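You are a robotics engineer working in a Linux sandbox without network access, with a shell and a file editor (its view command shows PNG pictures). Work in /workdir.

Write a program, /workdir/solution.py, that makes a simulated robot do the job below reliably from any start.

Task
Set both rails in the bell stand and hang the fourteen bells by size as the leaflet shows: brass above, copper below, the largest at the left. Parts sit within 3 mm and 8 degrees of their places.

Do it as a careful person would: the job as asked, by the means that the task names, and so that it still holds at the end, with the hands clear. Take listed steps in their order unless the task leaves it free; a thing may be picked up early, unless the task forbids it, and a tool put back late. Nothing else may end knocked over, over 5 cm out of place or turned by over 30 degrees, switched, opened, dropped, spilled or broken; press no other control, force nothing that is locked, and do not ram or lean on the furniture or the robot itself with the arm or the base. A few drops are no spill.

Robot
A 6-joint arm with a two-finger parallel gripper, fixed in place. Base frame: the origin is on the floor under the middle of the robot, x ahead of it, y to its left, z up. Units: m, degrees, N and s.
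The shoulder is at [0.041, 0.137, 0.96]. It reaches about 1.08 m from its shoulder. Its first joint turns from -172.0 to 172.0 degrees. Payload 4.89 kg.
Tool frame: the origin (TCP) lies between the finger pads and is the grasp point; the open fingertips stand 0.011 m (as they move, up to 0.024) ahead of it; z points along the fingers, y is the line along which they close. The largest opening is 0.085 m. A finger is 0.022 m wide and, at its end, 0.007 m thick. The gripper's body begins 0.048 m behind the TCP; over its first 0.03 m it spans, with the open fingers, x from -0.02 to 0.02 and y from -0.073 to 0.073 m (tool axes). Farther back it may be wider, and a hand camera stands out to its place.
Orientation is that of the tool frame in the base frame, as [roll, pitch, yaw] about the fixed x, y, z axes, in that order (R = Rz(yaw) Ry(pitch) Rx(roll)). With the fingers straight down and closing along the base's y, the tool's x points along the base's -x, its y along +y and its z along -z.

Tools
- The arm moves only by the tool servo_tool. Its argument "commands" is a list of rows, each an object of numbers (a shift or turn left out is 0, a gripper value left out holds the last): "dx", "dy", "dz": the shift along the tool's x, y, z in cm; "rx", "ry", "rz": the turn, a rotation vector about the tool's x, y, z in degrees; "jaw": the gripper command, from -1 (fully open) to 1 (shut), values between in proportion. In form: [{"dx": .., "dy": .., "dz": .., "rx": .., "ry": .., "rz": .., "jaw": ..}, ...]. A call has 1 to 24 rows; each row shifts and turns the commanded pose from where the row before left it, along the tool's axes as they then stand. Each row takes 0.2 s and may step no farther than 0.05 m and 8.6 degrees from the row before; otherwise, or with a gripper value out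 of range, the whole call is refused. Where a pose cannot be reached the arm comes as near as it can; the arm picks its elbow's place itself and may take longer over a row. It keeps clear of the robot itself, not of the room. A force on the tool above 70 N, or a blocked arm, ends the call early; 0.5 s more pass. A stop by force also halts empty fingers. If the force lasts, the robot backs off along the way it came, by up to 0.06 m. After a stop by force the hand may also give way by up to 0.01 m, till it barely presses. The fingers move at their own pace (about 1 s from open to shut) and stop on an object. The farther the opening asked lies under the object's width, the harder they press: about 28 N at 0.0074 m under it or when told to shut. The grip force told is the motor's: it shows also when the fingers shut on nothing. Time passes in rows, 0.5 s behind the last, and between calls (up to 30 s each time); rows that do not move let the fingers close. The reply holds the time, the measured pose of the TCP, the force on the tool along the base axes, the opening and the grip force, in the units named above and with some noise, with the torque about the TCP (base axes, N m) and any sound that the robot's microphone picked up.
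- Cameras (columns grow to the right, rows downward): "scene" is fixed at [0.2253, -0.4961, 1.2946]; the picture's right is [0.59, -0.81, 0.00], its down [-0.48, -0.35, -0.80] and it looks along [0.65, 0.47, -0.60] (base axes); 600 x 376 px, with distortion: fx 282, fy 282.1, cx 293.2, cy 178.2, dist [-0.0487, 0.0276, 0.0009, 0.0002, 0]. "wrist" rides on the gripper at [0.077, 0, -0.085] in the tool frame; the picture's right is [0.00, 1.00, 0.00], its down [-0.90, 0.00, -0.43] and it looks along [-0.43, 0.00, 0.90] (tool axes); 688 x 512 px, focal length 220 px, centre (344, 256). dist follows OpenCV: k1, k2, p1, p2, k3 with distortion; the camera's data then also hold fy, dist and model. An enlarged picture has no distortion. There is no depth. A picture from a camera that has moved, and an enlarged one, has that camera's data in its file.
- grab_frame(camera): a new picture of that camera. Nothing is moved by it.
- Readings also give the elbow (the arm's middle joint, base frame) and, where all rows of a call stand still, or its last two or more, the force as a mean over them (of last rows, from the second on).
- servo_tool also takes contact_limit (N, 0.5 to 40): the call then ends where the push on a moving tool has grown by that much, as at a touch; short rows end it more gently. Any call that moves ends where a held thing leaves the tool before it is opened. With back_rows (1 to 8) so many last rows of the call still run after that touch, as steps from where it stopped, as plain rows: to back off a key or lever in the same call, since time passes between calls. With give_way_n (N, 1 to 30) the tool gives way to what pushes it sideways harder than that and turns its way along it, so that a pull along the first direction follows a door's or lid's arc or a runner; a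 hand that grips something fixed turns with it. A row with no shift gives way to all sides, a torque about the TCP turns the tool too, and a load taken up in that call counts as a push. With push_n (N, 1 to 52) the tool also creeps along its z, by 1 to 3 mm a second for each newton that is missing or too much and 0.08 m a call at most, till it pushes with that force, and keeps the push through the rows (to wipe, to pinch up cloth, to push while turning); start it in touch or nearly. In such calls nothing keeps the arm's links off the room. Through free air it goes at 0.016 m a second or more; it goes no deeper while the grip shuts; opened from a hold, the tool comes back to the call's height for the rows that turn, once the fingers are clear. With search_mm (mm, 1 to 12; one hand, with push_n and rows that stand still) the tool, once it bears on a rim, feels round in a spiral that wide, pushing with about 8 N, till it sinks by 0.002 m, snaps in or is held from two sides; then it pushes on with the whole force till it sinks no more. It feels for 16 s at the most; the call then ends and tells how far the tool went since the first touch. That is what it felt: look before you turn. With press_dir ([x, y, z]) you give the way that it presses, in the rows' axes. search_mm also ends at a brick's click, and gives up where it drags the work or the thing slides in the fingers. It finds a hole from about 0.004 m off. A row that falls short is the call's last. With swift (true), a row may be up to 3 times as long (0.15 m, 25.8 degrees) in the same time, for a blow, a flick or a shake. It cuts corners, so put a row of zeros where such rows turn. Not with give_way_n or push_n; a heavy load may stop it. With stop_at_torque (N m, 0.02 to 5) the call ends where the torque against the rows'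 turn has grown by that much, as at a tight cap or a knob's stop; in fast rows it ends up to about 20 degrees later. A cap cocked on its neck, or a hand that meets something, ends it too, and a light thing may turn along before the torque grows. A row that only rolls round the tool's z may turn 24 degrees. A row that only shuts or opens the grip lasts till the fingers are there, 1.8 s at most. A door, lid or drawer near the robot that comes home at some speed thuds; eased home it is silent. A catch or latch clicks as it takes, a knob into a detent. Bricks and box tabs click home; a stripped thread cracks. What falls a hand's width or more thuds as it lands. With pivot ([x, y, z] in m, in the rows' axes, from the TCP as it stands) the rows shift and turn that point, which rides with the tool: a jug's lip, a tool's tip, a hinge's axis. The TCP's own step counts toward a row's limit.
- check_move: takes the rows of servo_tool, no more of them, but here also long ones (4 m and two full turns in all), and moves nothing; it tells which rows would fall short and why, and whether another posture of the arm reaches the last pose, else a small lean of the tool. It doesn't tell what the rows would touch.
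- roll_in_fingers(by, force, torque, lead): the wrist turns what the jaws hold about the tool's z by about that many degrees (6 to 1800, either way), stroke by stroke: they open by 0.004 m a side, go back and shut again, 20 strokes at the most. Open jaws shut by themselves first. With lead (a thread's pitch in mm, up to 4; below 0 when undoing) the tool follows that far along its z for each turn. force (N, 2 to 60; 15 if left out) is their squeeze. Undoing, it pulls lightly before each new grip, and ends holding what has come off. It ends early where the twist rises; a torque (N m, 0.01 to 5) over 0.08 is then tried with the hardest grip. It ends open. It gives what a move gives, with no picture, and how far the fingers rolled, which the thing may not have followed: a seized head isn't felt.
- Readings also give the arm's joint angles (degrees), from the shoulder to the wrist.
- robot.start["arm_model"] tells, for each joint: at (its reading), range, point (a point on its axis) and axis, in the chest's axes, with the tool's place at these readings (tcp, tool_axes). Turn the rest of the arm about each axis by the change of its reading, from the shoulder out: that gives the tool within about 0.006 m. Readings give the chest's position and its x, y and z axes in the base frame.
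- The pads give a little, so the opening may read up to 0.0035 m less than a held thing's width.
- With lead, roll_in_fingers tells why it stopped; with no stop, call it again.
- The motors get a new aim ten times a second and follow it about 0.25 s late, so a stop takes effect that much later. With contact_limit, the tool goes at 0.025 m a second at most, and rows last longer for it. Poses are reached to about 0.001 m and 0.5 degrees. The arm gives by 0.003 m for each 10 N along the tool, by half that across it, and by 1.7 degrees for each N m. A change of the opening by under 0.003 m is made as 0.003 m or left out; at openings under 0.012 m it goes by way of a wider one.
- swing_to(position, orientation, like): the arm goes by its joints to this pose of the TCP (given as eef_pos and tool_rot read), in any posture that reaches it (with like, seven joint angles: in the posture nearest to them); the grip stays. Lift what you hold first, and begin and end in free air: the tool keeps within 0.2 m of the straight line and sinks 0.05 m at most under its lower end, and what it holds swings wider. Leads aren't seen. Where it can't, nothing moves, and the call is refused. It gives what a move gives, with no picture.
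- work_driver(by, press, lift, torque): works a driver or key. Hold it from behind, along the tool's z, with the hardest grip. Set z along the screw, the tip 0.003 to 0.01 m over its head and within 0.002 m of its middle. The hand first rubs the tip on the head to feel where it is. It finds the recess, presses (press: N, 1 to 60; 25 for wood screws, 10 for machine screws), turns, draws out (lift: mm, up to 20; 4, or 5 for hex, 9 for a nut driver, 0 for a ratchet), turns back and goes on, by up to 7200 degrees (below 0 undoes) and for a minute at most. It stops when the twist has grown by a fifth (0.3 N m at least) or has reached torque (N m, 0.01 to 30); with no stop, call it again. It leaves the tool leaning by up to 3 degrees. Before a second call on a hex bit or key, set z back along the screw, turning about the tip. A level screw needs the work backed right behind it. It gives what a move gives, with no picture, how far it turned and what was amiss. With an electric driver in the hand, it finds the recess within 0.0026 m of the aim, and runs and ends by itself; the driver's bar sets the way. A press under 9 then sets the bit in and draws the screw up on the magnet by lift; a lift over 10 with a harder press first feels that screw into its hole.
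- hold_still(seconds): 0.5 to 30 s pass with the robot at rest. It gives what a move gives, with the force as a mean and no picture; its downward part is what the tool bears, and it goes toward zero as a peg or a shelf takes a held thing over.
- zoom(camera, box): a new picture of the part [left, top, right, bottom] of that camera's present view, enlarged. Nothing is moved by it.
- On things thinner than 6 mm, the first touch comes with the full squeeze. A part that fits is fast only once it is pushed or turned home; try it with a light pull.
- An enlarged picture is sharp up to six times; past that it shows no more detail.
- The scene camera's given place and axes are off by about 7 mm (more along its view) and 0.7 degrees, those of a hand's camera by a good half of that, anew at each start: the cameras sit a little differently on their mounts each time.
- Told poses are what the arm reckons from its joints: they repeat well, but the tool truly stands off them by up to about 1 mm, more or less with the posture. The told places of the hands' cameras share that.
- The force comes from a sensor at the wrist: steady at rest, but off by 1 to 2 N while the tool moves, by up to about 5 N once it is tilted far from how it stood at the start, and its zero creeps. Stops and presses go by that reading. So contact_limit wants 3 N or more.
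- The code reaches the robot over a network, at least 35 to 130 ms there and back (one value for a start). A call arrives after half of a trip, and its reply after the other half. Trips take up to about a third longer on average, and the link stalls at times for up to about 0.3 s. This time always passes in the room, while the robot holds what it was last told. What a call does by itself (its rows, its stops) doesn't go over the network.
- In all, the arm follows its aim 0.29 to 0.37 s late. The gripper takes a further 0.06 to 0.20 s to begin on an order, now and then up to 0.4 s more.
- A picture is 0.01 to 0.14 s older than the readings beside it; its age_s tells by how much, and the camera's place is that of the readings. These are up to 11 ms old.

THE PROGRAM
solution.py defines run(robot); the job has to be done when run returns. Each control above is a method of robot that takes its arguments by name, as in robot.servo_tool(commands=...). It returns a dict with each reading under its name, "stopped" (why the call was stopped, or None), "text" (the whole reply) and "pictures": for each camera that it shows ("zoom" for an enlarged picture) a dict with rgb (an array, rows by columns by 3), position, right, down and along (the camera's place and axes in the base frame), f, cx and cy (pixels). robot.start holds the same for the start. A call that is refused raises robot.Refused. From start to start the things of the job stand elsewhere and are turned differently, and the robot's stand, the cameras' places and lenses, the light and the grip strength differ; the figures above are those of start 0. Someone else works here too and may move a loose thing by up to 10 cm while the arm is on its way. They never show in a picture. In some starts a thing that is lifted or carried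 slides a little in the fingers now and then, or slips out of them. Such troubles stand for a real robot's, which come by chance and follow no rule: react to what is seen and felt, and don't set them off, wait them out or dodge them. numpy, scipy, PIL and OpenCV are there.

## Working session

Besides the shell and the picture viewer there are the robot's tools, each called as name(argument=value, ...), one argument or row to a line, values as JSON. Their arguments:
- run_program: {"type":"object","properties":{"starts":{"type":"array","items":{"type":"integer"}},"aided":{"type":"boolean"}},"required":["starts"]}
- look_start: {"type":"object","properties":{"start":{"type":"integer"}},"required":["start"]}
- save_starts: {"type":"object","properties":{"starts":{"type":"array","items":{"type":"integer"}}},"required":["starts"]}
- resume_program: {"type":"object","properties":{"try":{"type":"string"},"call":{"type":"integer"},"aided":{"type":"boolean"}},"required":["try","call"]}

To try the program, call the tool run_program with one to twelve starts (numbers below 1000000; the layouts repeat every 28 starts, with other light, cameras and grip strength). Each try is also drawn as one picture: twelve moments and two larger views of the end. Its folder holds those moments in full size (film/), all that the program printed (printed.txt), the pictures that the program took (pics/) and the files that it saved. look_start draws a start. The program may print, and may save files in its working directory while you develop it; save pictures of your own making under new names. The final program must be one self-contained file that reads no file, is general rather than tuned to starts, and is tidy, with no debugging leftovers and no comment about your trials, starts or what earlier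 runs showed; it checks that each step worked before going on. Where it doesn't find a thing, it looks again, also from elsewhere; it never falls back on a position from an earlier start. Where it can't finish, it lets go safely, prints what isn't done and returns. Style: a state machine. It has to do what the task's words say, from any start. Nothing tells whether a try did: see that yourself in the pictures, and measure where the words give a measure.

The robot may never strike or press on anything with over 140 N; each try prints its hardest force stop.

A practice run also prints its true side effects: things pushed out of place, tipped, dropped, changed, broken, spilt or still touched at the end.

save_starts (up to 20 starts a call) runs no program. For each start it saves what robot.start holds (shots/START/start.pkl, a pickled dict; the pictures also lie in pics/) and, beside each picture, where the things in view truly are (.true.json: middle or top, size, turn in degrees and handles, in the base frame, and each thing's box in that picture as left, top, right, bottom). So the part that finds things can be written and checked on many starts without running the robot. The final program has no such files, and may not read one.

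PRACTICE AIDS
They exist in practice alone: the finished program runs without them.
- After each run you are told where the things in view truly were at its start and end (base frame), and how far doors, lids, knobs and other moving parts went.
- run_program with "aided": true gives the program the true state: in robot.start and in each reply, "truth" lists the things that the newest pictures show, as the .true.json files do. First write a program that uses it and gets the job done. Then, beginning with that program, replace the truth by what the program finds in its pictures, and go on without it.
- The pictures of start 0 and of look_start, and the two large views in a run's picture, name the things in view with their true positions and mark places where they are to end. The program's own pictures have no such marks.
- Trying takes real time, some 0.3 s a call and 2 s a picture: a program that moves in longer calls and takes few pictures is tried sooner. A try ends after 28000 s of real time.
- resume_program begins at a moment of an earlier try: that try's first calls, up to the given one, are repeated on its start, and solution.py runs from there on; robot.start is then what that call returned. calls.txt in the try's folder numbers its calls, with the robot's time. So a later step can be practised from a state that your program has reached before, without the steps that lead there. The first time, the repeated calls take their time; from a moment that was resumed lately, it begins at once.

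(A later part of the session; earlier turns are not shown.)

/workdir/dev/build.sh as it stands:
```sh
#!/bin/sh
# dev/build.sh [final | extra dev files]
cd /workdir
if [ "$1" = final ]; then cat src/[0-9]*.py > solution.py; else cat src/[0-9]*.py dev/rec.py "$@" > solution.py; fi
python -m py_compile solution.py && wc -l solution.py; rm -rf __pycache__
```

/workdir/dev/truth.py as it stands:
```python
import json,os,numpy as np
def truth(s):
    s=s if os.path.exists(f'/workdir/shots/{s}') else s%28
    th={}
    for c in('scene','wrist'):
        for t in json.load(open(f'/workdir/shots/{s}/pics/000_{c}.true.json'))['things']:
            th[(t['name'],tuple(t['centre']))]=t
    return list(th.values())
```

```bash
cd /workdir; dev/build.sh; cat dev/brief.py; cat dev/show.py; cat dev/t25.py; cat dev/lib.py; ls runs
```

```text
1940 solution.py
# brief log: only the unusual lines
import sys,re,glob
for r in sys.argv[1:]:
  for d in sorted(glob.glob(f'/workdir/runs/{r}') or glob.glob(f'/workdir/runs/{r}*')):
    L=open(d+'/log.txt').read().splitlines(); print('==',d.split('/')[-1]); sup={}
    for i,l in enumerate(L):
        w=l.split()
        m=re.search(r'sup (\d\.\d+)',l)
        if m: sup.setdefault(w[0] if w[0]!='polish' else w[1],[]).append(float(m[1]))
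        odd=(w[0] in('SEARCH','SET_DOWN','END','FOLLOWED','searched','no','[call','CLEAR','STUCK','DROP') or 'Error' in l or 'File' in l
             or (w[0]=='checked' and 'True' not in l) or (w[0]=='grasp' and (float(w[2])>0.8 or w[-1]!='CARRY')) or (w[0]=='on_table' and float(re.search(r' (\d\.\d\d) ',l)[1])<0.42))
        if odd: print(' '.join(w)[:150].replace('stopped in ','').replace('the force on the tool changed','TOUCH').replace('the held thing left the tool; ','LEFT'))
    print('   sup min/med:',' '.join('%s %.2f/%.2f'%(k,min(v),sorted(v)[len(v)//2]) for k,v in sup.items() if k in('confirm','measure_bell','track_stand','measure_rail','find_stand')))
# usage: show.py run call [call...]  -> /tmp/v.png  (draws the held part / believed poses)
import sys
exec(open('/workdir/dev/lib.py').read())
m=run_meta(sys.argv[1]); calls=[int(a) for a in sys.argv[2:] if a.isdigit()]; ims=[]
for x in m:
    if x['call'] in calls:
        s=shot_of(x); it=[]
        if 'd' in sys.argv:
            it=list(poses_of(x).items())
        im=draw(s,it); cv2.putText(im,f"{x['call']} {x['tag']} w{x['last']['gripper_width']*1000:.1f}",(5,20),0,0.7,(0,255,255),2); ims.append(im)
mont(ims,'/tmp/v.png',min(3,len(ims)) if len(ims)!=4 else 2,False,1 if len(ims)<=2 else 0.75)
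__name__='x'
exec(open('/workdir/dev/t23.py').read())
from multiprocessing import Pool
class A: pass
def one(a):
    r,c=a; st=int(r.split('start')[1])%28
    m=[x for x in run_meta(r) if x['call']>=c and x['tag']=='SEARCH'][:3]; shots=[shot_of(x,0.38) for x in m]
    a=A(); a.linkage=Linkage(pickle.load(open(f'/workdir/shots/{st}/start.pkl','rb')))
    w=Workplace(a); w.poses=poses_of(m[-1]); part=ALL[m[-1]['part']]; t=time.time(); seen=[]
    global polish
    old=polish
    def polish(*a):
        f=old(*a); seen.append((round(float(f.support),2),round(f.seen,2),apply(f.pose,[-.0175,0,0]).round(3)[[0,2]].tolist(),round(Rotation.from_matrix(f.pose[:3,:3]).as_euler('yxz',degrees=True)[0]))); return f
    w.note_rails(w.on_table(-0.1,0),shots,True); polish=old
    print(r,c,'%.0fs'%(time.time()-t),[(t['centre'],t['tilt']) for t in m[-1]['truth'] if t['name']=='hook rail'])
    if part in w.poses:
        P=w.poses[part]; print('  ',apply(P,[-.0175,0,0]),Rotation.from_matrix(P[:3,:3]).as_euler('yxz',degrees=True).round()); plan(w.poses,part,st,1)
    else: print('   none',sorted(seen,reverse=True)[:4])
    sys.stdout.flush()
for a in sys.argv[1:]:
    if os.fork()==0: one((a.split(':')[0],int(a.split(':')[1]))); os._exit(0)
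for a in sys.argv[1:]: os.wait()
import sys,glob,pickle,os,time; sys.path.insert(0,'/workdir/dev')
for _f in sorted(glob.glob('/workdir/src/[0-9]*.py')): exec(compile(open(_f).read(),_f,'exec'))
from vw import load
from mont import mont
from truth import truth
np.set_printoptions(suppress=True,linewidth=180,precision=4)
NOM=frame([0.0768,0,-0.0847],np.array([[0,1,0],[-0.9025,0,-0.4307],[-0.4307,0,0.9025]]).T)
def told(p): return frame(p['position'],Rotation.from_matrix(np.array([p[k] for k in('right','down','along')]).T).as_matrix())
def mk(d,he,dist=0.33):
    p=d['pic']; T=d.get('err',np.eye(4))@told(p); l=d['last']
    return Shot(p,T@nudged(np.eye(4),he),T@inverse(NOM),l['gripper_width'],dist)
def draw(shot,items,scale=1,rot=True):
    im=np.ascontiguousarray(shot.rgb[:,:,::-1])
    if scale!=1: im=cv2.resize(im,None,fx=scale,fy=scale,interpolation=cv2.INTER_CUBIC)
    for k,(o,pose) in enumerate(items):
        P=shot.outline(o,pose)[0]
        for u in (shot.project(P)[0]+.5)*scale-.5: cv2.circle(im,tuple(np.int32(np.round(u*16))),14,(0,255,0),-1,cv2.LINE_AA,4)
    return cv2.rotate(im,cv2.ROTATE_180) if rot else im
def true_bells(th):
    out=[]
    for t in th:
        if t['name'].endswith('bell'):
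            m=t['name'].split()[0]; r=int(round(((48 if m=='brass' else 47)-t['size'][0]*1000)/4)); b=BELLS[r+7*(m!='brass')]
            out.append((b,frame([*t['centre'][:2],t['foot_top_z'][0]+b.drop],turn(EZ,t['yaw']+90))))
    return out
def run_meta(run):
    d=run if os.path.isdir(run) else glob.glob(f'/workdir/runs/{run}')[0]
    m=_load_all(d+'/meta.pkl'); fs=[f for f in sorted(glob.glob(d+'/pics/*.png'),key=lambda f:int(os.path.basename(f).split('_')[0])) if not os.path.basename(f).startswith('000')]
    for x,f in zip(m,fs): x['file']=f
    return m
def with_rgb(x):
    x=dict(x); x['pic']=dict(x['pic'],rgb=cv2.imread(x['file'])[:,:,::-1].copy()); return x

def which(t):
    m=t['name'].split()[0]; r=int(round(((48 if m=='brass' else 47)-t['size'][0]*1000)/4)); return BELLS[r+7*(m!='brass')]

def _load_all(p):
    f=open(p,'rb'); o=[]
    while True:
        try: o.append(pickle.load(f))
        except EOFError: return o[0] if isinstance(o[0],list) else o
ALL=[STAND,LEAFLET,RAIL_TRAY,*BELL_TRAYS,*RAILS,*BELLS]
np.set_printoptions(legacy='1.25')
def poses_of(x): return {ALL[k]:v for k,v in x['poses'].items()}
def shot_of(x,dist=0.33):
    y=with_rgb(x); s=mk(y,x['he'],dist); s.rgb=y['pic']['rgb']; s.set_screens(poses_of(x)); return s
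002_start1
004_start0
005_start0
006_start0
007_start0
007_start1
007_start2
007_start3
008_start0
008_start1
008_start13
008_start14
008_start3
008_start7
009_start18
009_start21
009_start23
009_start25
009_start6
009_start9
010_start0
011_start18
011_start25
012_start1
012_start21
012_start23
012_start6
013_start13
013_start2
013_start24
013_start3
013_start7
013_start9
014_start0
014_start1
014_start10
014_start2
014_start24
014_start25
014_start3
014_start4
014_start5
014_start6
014_start8
014_start9
```

run_program(
  starts=[11,12,15,16,17,19,20,22,26,27,34,37],
)

```text
start 11: the program ran to its end; ended at 642 s after 354 calls; force stops 0; side effects: none; picture: runs/015_start11/film.png
truly, at the start (base frame, m): bell stand middle [0.785, 0.037, 0.845], turned -92.0 degrees; hook rail middle [0.566, 0.047, 0.769], turned -92.0 degrees; hook rail middle [0.626, 0.045, 0.769], turned -92.0 degrees; brass cone bell middle [0.68, 0.472, 0.779], turned 84.0 degrees; brass cone bell middle [0.584, 0.355, 0.778], turned -87.0 degrees; brass cone bell middle [0.875, 0.415, 0.77], turned -98.0 degrees; brass cone bell middle [0.654, 0.331, 0.774], turned -84.0 degrees; brass cone bell middle [0.721, 0.407, 0.772], turned -87.0 degrees; brass cone bell middle [0.766, 0.354, 0.77], turned 57.0 degrees; brass cone bell middle [0.561, 0.438, 0.768], turned -19.0 degrees; copper cow bell middle [0.774, -0.365, 0.779], turned -88.0 degrees; copper cow bell middle [0.575, -0.272, 0.777], turned -88.0 degrees; copper cow bell middle [0.634, -0.28, 0.775], turned 58.0 degrees; copper cow bell middle [0.717, -0.312, 0.773], turned -88.0 degrees; copper cow bell middle [0.755, -0.237, 0.771], turned 9.0 degrees; copper cow bell middle [0.612, -0.36,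 0.769], turned 58.0 degrees
truly, at the end (base frame, m): bell stand middle [0.785, 0.037, 0.845], turned -92.0 degrees; hook rail middle [0.817, 0.036, 0.936], turned -92.0 degrees; hook rail middle [0.752, 0.038, 0.836], turned -92.0 degrees; brass cone bell middle [0.817, 0.204, 0.902], turned -91.0 degrees; brass cone bell middle [0.815, 0.148, 0.904], turned 88.0 degrees; brass cone bell middle [0.812, 0.092, 0.906], turned -93.0 degrees; brass cone bell middle [0.81, 0.036, 0.908], turned -93.0 degrees; brass cone bell middle [0.808, -0.02, 0.91], turned 88.0 degrees; brass cone bell middle [0.806, -0.076, 0.912], turned 88.0 degrees; brass cone bell middle [0.803, -0.132, 0.913], turned 88.0 degrees; copper cow bell middle [0.752, 0.206, 0.803], turned -93.0 degrees; copper cow bell middle [0.749, 0.151, 0.805], turned -91.0 degrees; copper cow bell middle [0.747, 0.094, 0.807], turned 87.0 degrees; copper cow bell middle [0.744, 0.038, 0.809], turned -93.0 degrees; copper cow bell middle [0.744, -0.018, 0.811], turned -93.0 degrees; copper cow bell middle [0.741, -0.074, 0.813], turned 88.0 degrees
Both rails are set and all fourteen bells hang.

start 12: the program ran to its end; ended at 640 s after 357 calls; force stops 0; side effects: none; picture: runs/015_start12/film.png
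truly, at the start (base frame, m): bell stand middle [0.898, -0.001, 0.845], turned -93.0 degrees; hook rail middle [0.666, -0.013, 0.769], turned -88.0 degrees; hook rail middle [0.726, -0.011, 0.769], turned -88.0 degrees; brass cone bell middle [0.784, 0.404, 0.779], turned -90.0 degrees; brass cone bell middle [0.717, 0.28, 0.778], turned -1.0 degrees; brass cone bell middle [0.894, 0.4, 0.776], turned -90.0 degrees; brass cone bell middle [0.809, 0.283, 0.774], turned -153.0 degrees; brass cone bell middle [0.84, 0.345, 0.772], turned -90.0 degrees; brass cone bell middle [0.87, 0.265, 0.77], turned -151.0 degrees; brass cone bell middle [0.668, 0.401, 0.768], turned 141.0 degrees; copper cow bell middle [0.854, -0.424, 0.779], turned 39.0 degrees; copper cow bell middle [0.691, -0.292, 0.777], turned -106.0 degrees; copper cow bell middle [0.746, -0.33, 0.775], turned -111.0 degrees; copper cow bell middle [0.83, -0.362, 0.773], turned -90.0 degrees; copper cow bell middle [0.856, -0.281, 0.771], turned -169.0 degrees; copper cow bell middle [0.688, -0.417, 0.769], turned 145.0 degrees
truly, at the end (base frame, m): bell stand middle [0.898, -0.002, 0.845], turned -93.0 degrees; hook rail middle [0.93, -0.004, 0.936], turned -93.0 degrees; hook rail middle [0.866, -0.001, 0.836], turned -93.0 degrees; brass cone bell middle [0.931, 0.164, 0.902], turned -92.0 degrees; brass cone bell middle [0.928, 0.108, 0.904], turned 87.0 degrees; brass cone bell middle [0.925, 0.052, 0.906], turned -93.0 degrees; brass cone bell middle [0.924, -0.004, 0.908], turned -93.0 degrees; brass cone bell middle [0.921, -0.06, 0.91], turned -92.0 degrees; brass cone bell middle [0.918, -0.115, 0.912], turned -93.0 degrees; brass cone bell middle [0.915, -0.171, 0.914], turned 87.0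 degrees; copper cow bell middle [0.866, 0.167, 0.803], turned 88.0 degrees; copper cow bell middle [0.864, 0.111, 0.805], turned -93.0 degrees; copper cow bell middle [0.86, 0.056, 0.807], turned -92.0 degrees; copper cow bell middle [0.858, 0.0, 0.809], turned -92.0 degrees; copper cow bell middle [0.855, -0.056, 0.811], turned -92.0 degrees; copper cow bell middle [0.853, -0.112, 0.813], turned 87.0 degrees
Both rails are set and all fourteen bells hang.

start 15: the program ran to its end; ended at 661 s after 366 calls; force stops 0; side effects: none; picture: runs/015_start15/film.png
truly, at the start (base frame, m): bell stand middle [0.836, -0.097, 0.845], turned -92.0 degrees; hook rail middle [0.608, -0.114, 0.769], turned -92.0 degrees; hook rail middle [0.668, -0.116, 0.769], turned -92.0 degrees; brass cone bell middle [0.713, 0.313, 0.779], turned -89.0 degrees; brass cone bell middle [0.667, 0.185, 0.778], turned 37.0 degrees; brass cone bell middle [0.81, 0.312, 0.776], turned 94.0 degrees; brass cone bell middle [0.746, 0.19, 0.774], turned -16.0 degrees; brass cone bell middle [0.769, 0.254, 0.772], turned -89.0 degrees; brass cone bell middle [0.826, 0.2, 0.77], turned -89.0 degrees; brass cone bell middle [0.608, 0.331, 0.768], turned -62.0 degrees; copper cow bell middle [0.847, -0.533, 0.779], turned -53.0 degrees; copper cow bell middle [0.696, -0.396, 0.777], turned -91.0 degrees; copper cow bell middle [0.748, -0.439, 0.775], turned 82.0 degrees; copper cow bell middle [0.802, -0.468, 0.773], turned -90.0 degrees; copper cow bell middle [0.858, -0.413, 0.771], turned -90.0 degrees; copper cow bell middle [0.698, -0.517, 0.769], turned 157.0 degrees
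truly, at the end (base frame, m): bell stand middle [0.836, -0.097, 0.845], turned -92.0 degrees; hook rail middle [0.869, -0.098, 0.936], turned -92.0 degrees; hook rail middle [0.804, -0.097, 0.836], turned -92.0 degrees; brass cone bell middle [0.867, 0.07, 0.902], turned -92.0 degrees; brass cone bell middle [0.866, 0.014, 0.904], turned -92.0 degrees; brass cone bell middle [0.863, -0.042, 0.906], turned 89.0 degrees; brass cone bell middle [0.861, -0.098, 0.908], turned 87.0 degrees; brass cone bell middle [0.86, -0.154, 0.91], turned -92.0 degrees; brass cone bell middle [0.857, -0.21, 0.912], turned -90.0 degrees; brass cone bell middle [0.858, -0.266, 0.914], turned -92.0 degrees; copper cow bell middle [0.801, 0.071, 0.803], turned -93.0 degrees; copper cow bell middle [0.801, 0.015, 0.805], turned -93.0 degrees; copper cow bell middle [0.797, -0.041, 0.807], turned 86.0 degrees; copper cow bell middle [0.796, -0.097, 0.809], turned -93.0 degrees; copper cow bell middle [0.794, -0.153, 0.811], turned -93.0 degrees; copper cow bell middle [0.792, -0.209, 0.812], turned 87.0 degrees
Both rails are set and all fourteen bells hang.

start 16: the program ran to its end; ended at 638 s after 365 calls; force stops 0; side effects: none; picture: runs/015_start16/film.png
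truly, at the start (base frame, m): bell stand middle [0.785, 0.04, 0.845], turned -90.0 degrees; hook rail middle [0.549, 0.031, 0.769], turned -90.0 degrees; hook rail middle [0.609, 0.031, 0.769], turned -90.0 degrees; brass cone bell middle [0.69, 0.456, 0.779], turned -71.0 degrees; brass cone bell middle [0.59, 0.338, 0.778], turned -86.0 degrees; brass cone bell middle [0.782, 0.43, 0.776], turned 149.0 degrees; brass cone bell middle [0.651, 0.328, 0.774], turned 99.0 degrees; brass cone bell middle [0.726, 0.392, 0.772], turned -86.0 degrees; brass cone bell middle [0.785, 0.34, 0.77], turned -86.0 degrees; brass cone bell middle [0.607, 0.463, 0.768], turned -108.0 degrees; copper cow bell middle [0.814, -0.371, 0.779], turned -89.0 degrees; copper cow bell middle [0.638, -0.293, 0.777], turned -111.0 degrees; copper cow bell middle [0.702, -0.257, 0.775], turned -89.0 degrees; copper cow bell middle [0.727, -0.32, 0.773], turned -178.0 degrees; copper cow bell middle [0.812, -0.261, 0.771], turned -89.0 degrees; copper cow bell middle [0.616, -0.348, 0.769], turned 11.0 degrees
truly, at the end (base frame, m): bell stand middle [0.785, 0.04, 0.845], turned -90.0 degrees; hook rail middle [0.817, 0.041, 0.936], turned -90.0 degrees; hook rail middle [0.752, 0.04, 0.836], turned -90.0 degrees; brass cone bell middle [0.809, 0.209, 0.902], turned -90.0 degrees; brass cone bell middle [0.81, 0.153, 0.904], turned -90.0 degrees; brass cone bell middle [0.81, 0.097, 0.906], turned 89.0 degrees; brass cone bell middle [0.81, 0.041, 0.908], turned 89.0 degrees; brass cone bell middle [0.809, -0.015, 0.91], turned 89.0 degrees; brass cone bell middle [0.81, -0.071, 0.912], turned -91.0 degrees; brass cone bell middle [0.81, -0.127, 0.913], turned -90.0 degrees; copper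 cow bell middle [0.745, 0.208, 0.803], turned -90.0 degrees; copper cow bell middle [0.745, 0.152, 0.805], turned -89.0 degrees; copper cow bell middle [0.744, 0.096, 0.807], turned -91.0 degrees; copper cow bell middle [0.744, 0.041, 0.809], turned 92.0 degrees; copper cow bell middle [0.745, -0.016, 0.811], turned -90.0 degrees; copper cow bell middle [0.745, -0.072, 0.813], turned -91.0 degrees
Both rails are set and all fourteen bells hang.

start 17: the program ran to its end; ended at 652 s after 368 calls; force stops 0; side effects: none; picture: runs/015_start17/film.png
truly, at the start (base frame, m): bell stand middle [0.842, 0.001, 0.845], turned -88.0 degrees; hook rail middle [0.605, 0.002, 0.769], turned -88.0 degrees; hook rail middle [0.665, 0.004, 0.769], turned -88.0 degrees; brass cone bell middle [0.694, 0.427, 0.779], turned 14.0 degrees; brass cone bell middle [0.638, 0.308, 0.778], turned -86.0 degrees; brass cone bell middle [0.843, 0.398, 0.776], turned 97.0 degrees; brass cone bell middle [0.724, 0.298, 0.774], turned -86.0 degrees; brass cone bell middle [0.775, 0.362, 0.772], turned -86.0 degrees; brass cone bell middle [0.81, 0.315, 0.77], turned -65.0 degrees; brass cone bell middle [0.63, 0.412, 0.768], turned -2.0 degrees; copper cow bell middle [0.835, -0.417, 0.779], turned -90.0 degrees; copper cow bell middle [0.64, -0.317, 0.777], turned -90.0 degrees; copper cow bell middle [0.754, -0.29, 0.775], turned -151.0 degrees; copper cow bell middle [0.78, -0.362, 0.773], turned -90.0 degrees; copper cow bell middle [0.835, -0.307, 0.771], turned -90.0 degrees; copper cow bell middle [0.64, -0.407, 0.769], turned -90.0 degrees
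truly, at the end (base frame, m): bell stand middle [0.841, 0.001, 0.845], turned -88.0 degrees; hook rail middle [0.874, 0.002, 0.936], turned -88.0 degrees; hook rail middle [0.809, 0.0, 0.836], turned -88.0 degrees; brass cone bell middle [0.861, 0.169, 0.902], turned 92.0 degrees; brass cone bell middle [0.863, 0.114, 0.904], turned -88.0 degrees; brass cone bell middle [0.865, 0.058, 0.906], turned 91.0 degrees; brass cone bell middle [0.866, 0.002, 0.908], turned -89.0 degrees; brass cone bell middle [0.868, -0.054, 0.91], turned -88.0 degrees; brass cone bell middle [0.871, -0.11, 0.912], turned -88.0 degrees; brass cone bell middle [0.871, -0.166, 0.913], turned -89.0 degrees; copper cow bell middle [0.797, 0.167, 0.803], turned -88.0 degrees; copper cow bell middle [0.798, 0.112, 0.805], turned 94.0 degrees; copper cow bell middle [0.8, 0.055, 0.807], turned -89.0 degrees; copper cow bell middle [0.801, -0.001, 0.809], turned -88.0 degrees; copper cow bell middle [0.803, -0.057, 0.811], turned -89.0 degrees; copper cow bell middle [0.805, -0.112, 0.813], turned -88.0 degrees
Both rails are set and all fourteen bells hang.

start 19: the program ran to its end; ended at 872 s after 483 calls; force stops 0; side effects: none; picture: runs/015_start19/film.png
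truly, at the start (base frame, m): bell stand middle [0.79, 0.044, 0.845], turned -88.0 degrees; hook rail middle [0.562, 0.035, 0.769], turned -90.0 degrees; hook rail middle [0.622, 0.036, 0.769], turned -90.0 degrees; brass cone bell middle [0.675, 0.452, 0.779], turned -90.0 degrees; brass cone bell middle [0.59, 0.347, 0.778], turned -90.0 degrees; brass cone bell middle [0.857, 0.455, 0.77], turned -152.0 degrees; brass cone bell middle [0.67, 0.362, 0.774], turned 39.0 degrees; brass cone bell middle [0.73, 0.392, 0.772], turned -90.0 degrees; brass cone bell middle [0.77, 0.321, 0.77], turned -125.0 degrees; brass cone bell middle [0.561, 0.45, 0.768], turned 135.0 degrees; copper cow bell middle [0.781, -0.39, 0.779], turned -30.0 degrees; copper cow bell middle [0.611, -0.253, 0.777], turned -167.0 degrees; copper cow bell middle [0.702, -0.26, 0.775], turned -95.0 degrees; copper cow bell middle [0.752, -0.324, 0.773], turned -95.0 degrees; copper cow bell middle [0.812, -0.274, 0.771], turned -95.0 degrees; copper cow bell middle [0.641, -0.358, 0.769], turned -123.0 degrees
truly, at the end (base frame, m): bell stand middle [0.789, 0.044, 0.845], turned -88.0 degrees; hook rail middle [0.822, 0.046, 0.936], turned -88.0 degrees; hook rail middle [0.757, 0.042, 0.836], turned -88.0 degrees; brass cone bell middle [0.808, 0.214, 0.902], turned -87.0 degrees; brass cone bell middle [0.812, 0.158, 0.904], turned 92.0 degrees; brass cone bell middle [0.813, 0.102, 0.906], turned 92.0 degrees; brass cone bell middle [0.815, 0.046, 0.908], turned -90.0 degrees; brass cone bell middle [0.816, -0.01, 0.91], turned -87.0 degrees; brass cone bell middle [0.819, -0.066, 0.912], turned -88.0 degrees; brass cone bell middle [0.821, -0.122, 0.914], turned 92.0 degrees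; copper cow bell middle [0.744, 0.21, 0.803], turned -87.0 degrees; copper cow bell middle [0.747, 0.154, 0.805], turned 91.0 degrees; copper cow bell middle [0.747, 0.098, 0.807], turned 93.0 degrees; copper cow bell middle [0.749, 0.042, 0.809], turned -86.0 degrees; copper cow bell middle [0.751, -0.014, 0.811], turned -88.0 degrees; copper cow bell middle [0.753, -0.07, 0.813], turned -88.0 degrees
Both rails are set and all fourteen bells hang.

start 20: the program ran to its end; ended at 733 s after 412 calls; force stops 0; side effects: none; picture: runs/015_start20/film.png
truly, at the start (base frame, m): bell stand middle [0.896, -0.018, 0.845], turned -90.0 degrees; hook rail middle [0.657, -0.021, 0.769], turned -87.0 degrees; hook rail middle [0.717, -0.017, 0.769], turned -87.0 degrees; brass cone bell middle [0.756, 0.388, 0.779], turned 40.0 degrees; brass cone bell middle [0.69, 0.297, 0.778], turned -90.0 degrees; brass cone bell middle [0.885, 0.397, 0.776], turned -90.0 degrees; brass cone bell middle [0.799, 0.283, 0.774], turned 133.0 degrees; brass cone bell middle [0.83, 0.342, 0.772], turned -90.0 degrees; brass cone bell middle [0.885, 0.287, 0.77], turned -90.0 degrees; brass cone bell middle [0.69, 0.387, 0.768], turned -90.0 degrees; copper cow bell middle [0.901, -0.377, 0.779], turned 0.0 degrees; copper cow bell middle [0.705, -0.327, 0.777], turned 2.0 degrees; copper cow bell middle [0.78, -0.331, 0.775], turned 35.0 degrees; copper cow bell middle [0.83, -0.362, 0.773], turned -90.0 degrees; copper cow bell middle [0.873, -0.293, 0.771], turned -108.0 degrees; copper cow bell middle [0.706, -0.419, 0.769], turned -139.0 degrees
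truly, at the end (base frame, m): bell stand middle [0.896, -0.018, 0.845], turned -90.0 degrees; hook rail middle [0.928, -0.018, 0.936], turned -90.0 degrees; hook rail middle [0.863, -0.017, 0.836], turned -90.0 degrees; brass cone bell middle [0.92, 0.15, 0.902], turned 91.0 degrees; brass cone bell middle [0.922, 0.094, 0.904], turned -91.0 degrees; brass cone bell middle [0.92, 0.038, 0.906], turned -90.0 degrees; brass cone bell middle [0.92, -0.018, 0.908], turned -90.0 degrees; brass cone bell middle [0.922, -0.074, 0.91], turned -90.0 degrees; brass cone bell middle [0.921, -0.13, 0.912], turned -90.0 degrees; brass cone bell middle [0.921, -0.186, 0.913], turned 90.0 degrees; copper cow bell middle [0.856, 0.15, 0.803], turned 89.0 degrees; copper cow bell middle [0.855, 0.095, 0.805], turned 90.0 degrees; copper cow bell middle [0.856, 0.039, 0.807], turned 91.0 degrees; copper cow bell middle [0.856, -0.017, 0.809], turned -90.0 degrees; copper cow bell middle [0.856, -0.073, 0.811], turned -89.0 degrees; copper cow bell middle [0.856, -0.129, 0.812], turned -90.0 degrees
Both rails are set and all fourteen bells hang.

start 22: the program ran to its end; ended at 630 s after 369 calls; force stops 0; side effects: none; picture: runs/015_start22/film.png
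truly, at the start (base frame, m): bell stand middle [0.892, 0.03, 0.845], turned -89.0 degrees; hook rail middle [0.64, 0.026, 0.769], turned -91.0 degrees; hook rail middle [0.7, 0.025, 0.769], turned -91.0 degrees; brass cone bell middle [0.761, 0.452, 0.779], turned -170.0 degrees; brass cone bell middle [0.69, 0.347, 0.778], turned -90.0 degrees; brass cone bell middle [0.847, 0.466, 0.776], turned -134.0 degrees; brass cone bell middle [0.775, 0.332, 0.774], turned -90.0 degrees; brass cone bell middle [0.83, 0.392, 0.772], turned -90.0 degrees; brass cone bell middle [0.885, 0.337, 0.77], turned -90.0 degrees; brass cone bell middle [0.69, 0.437, 0.768], turned -90.0 degrees; copper cow bell middle [0.885, -0.367, 0.779], turned -90.0 degrees; copper cow bell middle [0.696, -0.245, 0.777], turned -4.0 degrees; copper cow bell middle [0.775, -0.252, 0.775], turned -90.0 degrees; copper cow bell middle [0.83, -0.312, 0.773], turned -90.0 degrees; copper cow bell middle [0.885, -0.257, 0.771], turned -90.0 degrees; copper cow bell middle [0.694, -0.342, 0.769], turned 7.0 degrees
truly, at the end (base frame, m): bell stand middle [0.892, 0.03, 0.845], turned -89.0 degrees; hook rail middle [0.925, 0.03, 0.936], turned -89.0 degrees; hook rail middle [0.86, 0.029, 0.836], turned -89.0 degrees; brass cone bell middle [0.915, 0.198, 0.902], turned -90.0 degrees; brass cone bell middle [0.917, 0.142, 0.904], turned 91.0 degrees; brass cone bell middle [0.916, 0.086, 0.906], turned -89.0 degrees; brass cone bell middle [0.918, 0.03, 0.908], turned -90.0 degrees; brass cone bell middle [0.918, -0.026, 0.91], turned -89.0 degrees; brass cone bell middle [0.919, -0.082, 0.912], turned -89.0 degrees; brass cone bell middle [0.92, -0.138, 0.914], turned -90.0 degrees; copper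 cow bell middle [0.851, 0.197, 0.803], turned -89.0 degrees; copper cow bell middle [0.85, 0.141, 0.805], turned -89.0 degrees; copper cow bell middle [0.851, 0.085, 0.807], turned -91.0 degrees; copper cow bell middle [0.853, 0.029, 0.809], turned -89.0 degrees; copper cow bell middle [0.853, -0.027, 0.811], turned -90.0 degrees; copper cow bell middle [0.854, -0.083, 0.813], turned 91.0 degrees
Both rails are set and all fourteen bells hang.

start 26: the program ran to its end; ended at 1552 s after 584 calls; force stops 0; side effects: none; picture: runs/015_start26/film.png
truly, at the start (base frame, m): bell stand middle [0.786, -0.059, 0.845], turned -92.0 degrees; hook rail middle [0.556, -0.068, 0.769], turned -90.0 degrees; hook rail middle [0.616, -0.069, 0.769], turned -90.0 degrees; brass cone bell middle [0.681, 0.364, 0.779], turned -92.0 degrees; brass cone bell middle [0.609, 0.278, 0.778], turned 164.0 degrees; brass cone bell middle [0.867, 0.343, 0.77], turned -125.0 degrees; brass cone bell middle [0.676, 0.244, 0.774], turned -92.0 degrees; brass cone bell middle [0.707, 0.305, 0.772], turned 90.0 degrees; brass cone bell middle [0.787, 0.245, 0.77], turned -92.0 degrees; brass cone bell middle [0.595, 0.352, 0.768], turned -92.0 degrees; copper cow bell middle [0.76, -0.479, 0.779], turned -144.0 degrees; copper cow bell middle [0.595, -0.378, 0.777], turned 169.0 degrees; copper cow bell middle [0.653, -0.373, 0.775], turned 116.0 degrees; copper cow bell middle [0.73, -0.412, 0.773], turned -90.0 degrees; copper cow bell middle [0.759, -0.35, 0.771], turned -39.0 degrees; copper cow bell middle [0.59, -0.457, 0.769], turned -90.0 degrees
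truly, at the end (base frame, m): bell stand middle [0.786, -0.059, 0.845], turned -92.0 degrees; hook rail middle [0.818, -0.06, 0.936], turned -92.0 degrees; hook rail middle [0.753, -0.058, 0.836], turned -92.0 degrees; brass cone bell middle [0.816, 0.052, 0.902], turned 89.0 degrees; brass cone bell middle [0.816, 0.108, 0.904], turned -91.0 degrees; brass cone bell middle [0.813, -0.004, 0.906], turned -92.0 degrees; brass cone bell middle [0.812, -0.06, 0.908], turned -93.0 degrees; brass cone bell middle [0.81, -0.116, 0.91], turned 89.0 degrees; brass cone bell middle [0.808, -0.172, 0.912], turned -91.0 degrees; brass cone bell middle [0.807, -0.228, 0.914], turned 87.0 degrees; copper cow bell middle [0.752, 0.11, 0.803], turned -92.0 degrees; copper cow bell middle [0.749, 0.054, 0.805], turned -90.0 degrees; copper cow bell middle [0.747, -0.002, 0.807], turned 88.0 degrees; copper cow bell middle [0.746, -0.058, 0.809], turned -92.0 degrees; copper cow bell middle [0.744, -0.114, 0.811], turned -92.0 degrees; copper cow bell middle [0.742, -0.171, 0.813], turned 88.0 degrees
SEARCH: brass bell 1 was not found
SEARCH: brass bell 1 was not found
Not done: brass bell 1

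start 27: the program ran to its end; ended at 724 s after 396 calls; force stops 0; side effects: none; picture: runs/015_start27/film.png
truly, at the start (base frame, m): bell stand middle [0.785, -0.016, 0.845], turned -96.0 degrees; hook rail middle [0.547, -0.016, 0.769], turned -90.0 degrees; hook rail middle [0.607, -0.016, 0.769], turned -90.0 degrees; brass cone bell middle [0.675, 0.402, 0.779], turned -90.0 degrees; brass cone bell middle [0.59, 0.297, 0.778], turned -90.0 degrees; brass cone bell middle [0.773, 0.415, 0.776], turned -51.0 degrees; brass cone bell middle [0.675, 0.282, 0.774], turned -90.0 degrees; brass cone bell middle [0.73, 0.342, 0.772], turned -90.0 degrees; brass cone bell middle [0.785, 0.287, 0.77], turned -90.0 degrees; brass cone bell middle [0.617, 0.372, 0.768], turned 121.0 degrees; copper cow bell middle [0.796, -0.421, 0.779], turned -92.0 degrees; copper cow bell middle [0.595, -0.307, 0.777], turned -173.0 degrees; copper cow bell middle [0.662, -0.34, 0.775], turned -173.0 degrees; copper cow bell middle [0.743, -0.365, 0.773], turned -92.0 degrees; copper cow bell middle [0.8, -0.311, 0.771], turned -92.0 degrees; copper cow bell middle [0.599, -0.396, 0.769], turned -41.0 degrees
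truly, at the end (base frame, m): bell stand middle [0.785, -0.016, 0.845], turned -96.0 degrees; hook rail middle [0.817, -0.019, 0.936], turned -96.0 degrees; hook rail middle [0.753, -0.012, 0.836], turned -96.0 degrees; brass cone bell middle [0.827, 0.149, 0.902], turned -97.0 degrees; brass cone bell middle [0.823, 0.093, 0.904], turned -96.0 degrees; brass cone bell middle [0.817, 0.038, 0.906], turned -96.0 degrees; brass cone bell middle [0.811, -0.018, 0.908], turned -96.0 degrees; brass cone bell middle [0.804, -0.074, 0.91], turned 84.0 degrees; brass cone bell middle [0.797, -0.129, 0.912], turned -96.0 degrees; brass cone bell middle [0.793, -0.185, 0.914], turned 83.0 degrees; copper cow bell middle [0.763, 0.155, 0.803], turned -97.0 degrees; copper cow bell middle [0.757, 0.1, 0.805], turned 84.0 degrees; copper cow bell middle [0.751, 0.044, 0.807], turned 84.0 degrees; copper cow bell middle [0.746, -0.011, 0.809], turned -96.0 degrees; copper cow bell middle [0.739, -0.067, 0.811], turned -98.0 degrees; copper cow bell middle [0.732, -0.123, 0.812], turned -97.0 degrees
Both rails are set and all fourteen bells hang.

start 34: the program ran to its end; ended at 1240 s after 569 calls; force stops 0; side effects: none; picture: runs/015_start34/film.png
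truly, at the start (base frame, m): bell stand middle [0.885, 0.04, 0.845], turned -90.0 degrees; hook rail middle [0.636, 0.007, 0.76], turned -94.0 degrees; hook rail middle [0.727, 0.04, 0.769], turned -90.0 degrees; brass cone bell middle [0.789, 0.463, 0.779], turned 164.0 degrees; brass cone bell middle [0.705, 0.37, 0.778], turned -42.0 degrees; brass cone bell middle [0.962, 0.422, 0.77], turned -169.0 degrees; brass cone bell middle [0.775, 0.332, 0.774], turned -90.0 degrees; brass cone bell middle [0.83, 0.392, 0.772], turned -90.0 degrees; brass cone bell middle [0.885, 0.337, 0.77], turned -90.0 degrees; brass cone bell middle [0.666, 0.446, 0.768], turned -180.0 degrees; copper cow bell middle [0.885, -0.367, 0.779], turned -90.0 degrees; copper cow bell middle [0.675, -0.281, 0.777], turned 149.0 degrees; copper cow bell middle [0.751, -0.267, 0.775], turned -40.0 degrees; copper cow bell middle [0.83, -0.312, 0.773], turned -90.0 degrees; copper cow bell middle [0.908, -0.283, 0.771], turned -10.0 degrees; copper cow bell middle [0.666, -0.35, 0.769], turned 44.0 degrees
truly, at the end (base frame, m): bell stand middle [0.886, 0.04, 0.845], turned -90.0 degrees; hook rail middle [0.853, 0.039, 0.836], turned -90.0 degrees; hook rail middle [0.918, 0.04, 0.936], turned -90.0 degrees; brass cone bell middle [0.911, 0.208, 0.902], turned 91.0 degrees; brass cone bell middle [0.91, 0.152, 0.904], turned 92.0 degrees; brass cone bell middle [0.911, 0.096, 0.906], turned -90.0 degrees; brass cone bell middle [0.911, 0.04, 0.908], turned -91.0 degrees; brass cone bell middle [0.91, -0.016, 0.91], turned -90.0 degrees; brass cone bell middle [0.91, -0.073, 0.912], turned 88.0 degrees; brass cone bell middle [0.911, -0.128, 0.914], turned 90.0 degrees; copper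 cow bell middle [0.846, 0.207, 0.803], turned -92.0 degrees; copper cow bell middle [0.845, 0.151, 0.805], turned 90.0 degrees; copper cow bell middle [0.845, 0.095, 0.807], turned -92.0 degrees; copper cow bell middle [0.846, 0.039, 0.809], turned -90.0 degrees; copper cow bell middle [0.846, -0.017, 0.811], turned -90.0 degrees; copper cow bell middle [0.845, -0.073, 0.812], turned 90.0 degrees
Both rails are set and all fourteen bells hang.

start 37: the program ran to its end; ended at 1003 s after 531 calls; force stops 0; side effects: none; picture: runs/015_start37/film.png
truly, at the start (base frame, m): bell stand middle [0.788, -0.053, 0.845], turned -92.0 degrees; hook rail middle [0.567, -0.057, 0.769], turned -88.0 degrees; hook rail middle [0.627, -0.055, 0.769], turned -88.0 degrees; brass cone bell middle [0.659, 0.362, 0.779], turned 80.0 degrees; brass cone bell middle [0.59, 0.247, 0.778], turned -90.0 degrees; brass cone bell middle [0.791, 0.313, 0.776], turned -64.0 degrees; brass cone bell middle [0.681, 0.24, 0.774], turned -4.0 degrees; brass cone bell middle [0.73, 0.292, 0.772], turned -90.0 degrees; brass cone bell middle [0.785, 0.237, 0.77], turned -90.0 degrees; brass cone bell middle [0.526, 0.315, 0.762], turned 151.0 degrees; copper cow bell middle [0.725, -0.484, 0.779], turned 164.0 degrees; copper cow bell middle [0.567, -0.369, 0.777], turned -93.0 degrees; copper cow bell middle [0.63, -0.36, 0.775], turned 50.0 degrees; copper cow bell middle [0.702, -0.408, 0.773], turned -5.0 degrees; copper cow bell middle [0.732, -0.344, 0.771], turned 68.0 degrees; copper cow bell middle [0.597, -0.45, 0.769], turned -28.0 degrees
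truly, at the end (base frame, m): bell stand middle [0.789, -0.053, 0.845], turned -92.0 degrees; hook rail middle [0.821, -0.055, 0.936], turned -92.0 degrees; hook rail middle [0.756, -0.053, 0.836], turned -92.0 degrees; brass cone bell middle [0.819, 0.114, 0.902], turned 88.0 degrees; brass cone bell middle [0.818, 0.058, 0.904], turned 89.0 degrees; brass cone bell middle [0.816, 0.002, 0.906], turned -92.0 degrees; brass cone bell middle [0.814, -0.054, 0.908], turned -92.0 degrees; brass cone bell middle [0.813, -0.11, 0.91], turned -92.0 degrees; brass cone bell middle [0.81, -0.166, 0.912], turned -92.0 degrees; brass cone bell middle [0.807, -0.222, 0.913], turned 88.0 degrees; copper cow bell middle [0.754, 0.115, 0.803], turned 87.0 degrees; copper cow bell middle [0.753, 0.059, 0.805], turned 87.0 degrees; copper cow bell middle [0.752, 0.003, 0.807], turned 89.0 degrees; copper cow bell middle [0.749, -0.053, 0.809], turned 88.0 degrees; copper cow bell middle [0.746, -0.108, 0.811], turned 88.0 degrees; copper cow bell middle [0.744, -0.164, 0.812], turned 88.0 degrees
Both rails are set and all fourteen bells hang.
```

```bash
cd /workdir; python dev/brief.py 015_start26 015_start19 015_start20 015_start27 | cut -c1-170
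```

```text
== 015_start26
on_table the stand 0.31 (0.7882 -0.0584 0.7390 | -0 0 -2)
[call 68 t 123.3 row 13: TOUCH [0.8373, -0.0321, 0.9663] [0.7, 0.9, -0.1] 0.0161 ]
[call 70 t 125.6 row 2: TOUCH [0.8373, -0.0319, 0.966] [0.3, 0.7, 0.5] 0.0161 ]
[call 72 t 128.0 row 3: TOUCH [0.8371, -0.032, 0.9655] [0.0, 1.3, -0.4] 0.0161 ]
[call 74 t 130.3 row 3: TOUCH [0.8371, -0.0319, 0.965] [-0.4, 0.8, -2.0] 0.0161 ]
grasp cost 0.0 final True w 16.1/15.8 (0.0000 0.0280 -0.0070 | 0 0 90) CHOOSE
SEARCH brass bell 1 call 95 t 165.9 real 256 cpu 27
searched brass bell 1 (0.6082 0.2774 0.7977 | -0 -1 72)
checked brass bell 1 False
SEARCH brass bell 1 call 119 t 210.3 real 296 cpu 28
checked brass bell 1 False
searched brass bell 1 False
STUCK SEARCH brass bell 1 was not found
checked brass bell 2 (False, '[-1.3 -0.7 2.0 | 1.7 -0.9 3.7]')
checked brass bell 2 (False, '[0.7 0.0 2.0 | -0.3 -2.8 -2.6]')
checked brass bell 2 (False, '[0.3 0.2 2.2 | -0.2 -3.0 -1.7]')
SEARCH brass bell 1 call 485 t 1141.4 real 1575 cpu 531
checked brass bell 1 False
checked brass bell 1 False
SEARCH brass bell 1 call 509 t 1175.3 real 1604 cpu 534
checked brass bell 1 False
searched brass bell 1 False
STUCK SEARCH brass bell 1 was not found
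END ['brass bell 1'] calls 584 real 2302 cpu 998
   sup min/med: find_stand 0.65/0.65 confirm 0.59/0.71 track_stand 0.61/0.64 measure_rail 0.64/0.71 measure_bell 0.45/0.61
== 015_start19
on_table the stand 0.28 (0.7870 0.0484 0.7389 | -0 -0 2)
[call 49 t 92.8 row 17: TOUCH [0.7733, 0.0711, 0.8548] [0.5, 0.0, -0.9] 0.016 ]
grasp cost 0.0 final True w 16.0/15.8 (0.0000 0.0280 -0.0070 | 0 0 90) CHOOSE
[call 117 t 218.9 row 6: TOUCH [0.8057, 0.1579, 0.9403] [0.0, -0.6, 0.5] 0.0209 ]
grasp cost 1.7 final True w 21.7/21.2 (0.0026 -0.0017 -0.0058 | -16 -21 6) CARRY
[call 168 t 318.8 row 6: LEFT[0.6161, 0.3889, 0.8367] [0.5, -0.6, 0.2] 0.0 ]
SEARCH brass bell 5 call 170 t 322.5 real 405 cpu 28
searched brass bell 5 (0.6342 0.3995 0.7880 | 0 1 19)
grasp cost 0.0 final True w 20.9/21.2 (-0.0037 0.0000 -0.0088 | 0 -22 180) CHOOSE
SEARCH brass bell 5 call 179 t 336.1 real 418 cpu 29
searched brass bell 5 (0.6791 0.4258 0.7884 | -0 1 14)
checked brass bell 7 (False, '[0.2 0.1 0.5 | -0.8 -1.2 -14.0]')
[call 289 t 533.1 row 6: TOUCH [0.7407, 0.1539, 0.8416] [0.1, 0.5, 1.4] 0.0209 ]
[call 302 t 557.5 row 15: LEFT[0.6637, 0.0963, 0.8496] [0.5, 0.0, 0.7] 0.0 ]
SEARCH copper bell 3 call 304 t 561.0 real 650 cpu 32
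searched copper bell 3 (0.5614 0.0846 0.7525 | -174 80 17)
grasp cost 3.2 final False w 38.8/38.6 (0.0044 0.0000 -0.0539 | 0 -60 0) CARRY
SET_DOWN copper bell 3 call 322 t 593.5 real 687 cpu 37
[call 360 t 660.9 row 13: LEFT[0.6121, 0.0382, 0.8316] [0.6, -0.1, 0.6] 0.0 ]
SEARCH copper bell 4 call 362 t 664.6 real 760 cpu 40
searched copper bell 4 (0.5967 -0.0033 0.7521 | -179 79 -16)
grasp cost 3.2 final False w 34.6/34.5 (0.0044 -0.0000 -0.0501 | 0 60 180) CARRY
SET_DOWN copper bell 4 call 380 t 694.6 real 793 cpu 45
[call 386 t 708.8 row 10: TOUCH [0.5754, 0.0972, 0.7672] [-1.8, -0.1, 2.7] 0.0346 ]
[call 424 t 776.7 row 6: TOUCH [0.7447, -0.0139, 0.8399] [0.9, 0.4, 1.0] 0.0209 ]
checked brass bell 2 (False, '[1.2 -0.1 1.8 | -0.0 -1.0 -0.3]')
END [] calls 483 real 961 cpu 50
   sup min/med: find_stand 0.66/0.66 confirm 0.14/0.71 track_stand 0.60/0.65 measure_rail 0.62/0.71 measure_bell 0.56/0.67
== 015_start20
grasp cost 3.0 final True w 59.3/58.6 (-0.0226 0.0280 -0.0142 | 0 -20 0) CARRY
[call 182 t 328.2 row 6: TOUCH [0.9152, -0.1285, 0.9381] [0.5, 0.7, -0.2] 0.0209 ]
[call 214 t 388.2 row 7: LEFT[0.9004, -0.3691, 0.8433] [0.6, 0.4, -1.2] 0.0 ]
grasp cost 0.7 final True w 20.9/21.2 (-0.0026 0.0000 -0.0060 | 0 -22 180) CHOOSE
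SEARCH copper bell 1 call 216 t 391.9 real 460 cpu 27
searched copper bell 1 (0.9011 -0.3761 0.7993 | 0 -0 91)
[call 254 t 467.7 row 4: LEFT[0.7108, -0.2037, 0.8455] [0.4, -0.7, -0.3] 0.0 ]
SEARCH copper bell 2 call 256 t 471.3 real 550 cpu 42
searched copper bell 2 (0.6984 -0.3374 0.7523 | -171 80 90)
grasp cost 2.7 final False w 42.7/42.6 (0.0069 0.0000 -0.0534 | 0 -60 0) CARRY
SET_DOWN copper bell 2 call 274 t 506.7 real 593 cpu 51
grasp cost 1.1 final True w 20.9/21.2 (-0.0082 0.0000 -0.0026 | 0 -55 180) CARRY
END [] calls 412 real 828 cpu 57
   sup min/med: find_stand 0.59/0.59 confirm 0.55/0.68 track_stand 0.54/0.61 measure_rail 0.58/0.69 measure_bell 0.51/0.64
== 015_start27
on_table the stand 0.40 (0.7870 -0.0188 0.7449 | 0 -0 -6)
grasp cost 0.0 final True w 16.1/15.8 (0.0000 0.0280 -0.0070 | 0 0 90) CHOOSE
[call 184 t 347.5 row 10: LEFT[0.5976, 0.2014, 0.8321] [-0.2, 0.4, 0.7] 0.0 ]
SEARCH brass bell 6 call 186 t 351.1 real 419 cpu 29
searched brass bell 6 (0.6074 0.2840 0.7845 | -0 -0 122)
checked copper bell 6 (False, '[-1.5 -0.2 1.0 | -0.3 2.0 -5.6]')
SEARCH copper bell 7 call 355 t 657.9 real 731 cpu 35
searched copper bell 7 (0.6875 -0.4233 0.7792 | 0 1 3)
END [] calls 396 real 795 cpu 37
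   sup min/med: find_stand 0.67/0.67 confirm 0.61/0.70 track_stand 0.61/0.67 measure_rail 0.65/0.71 measure_bell 0.59/0.67
```

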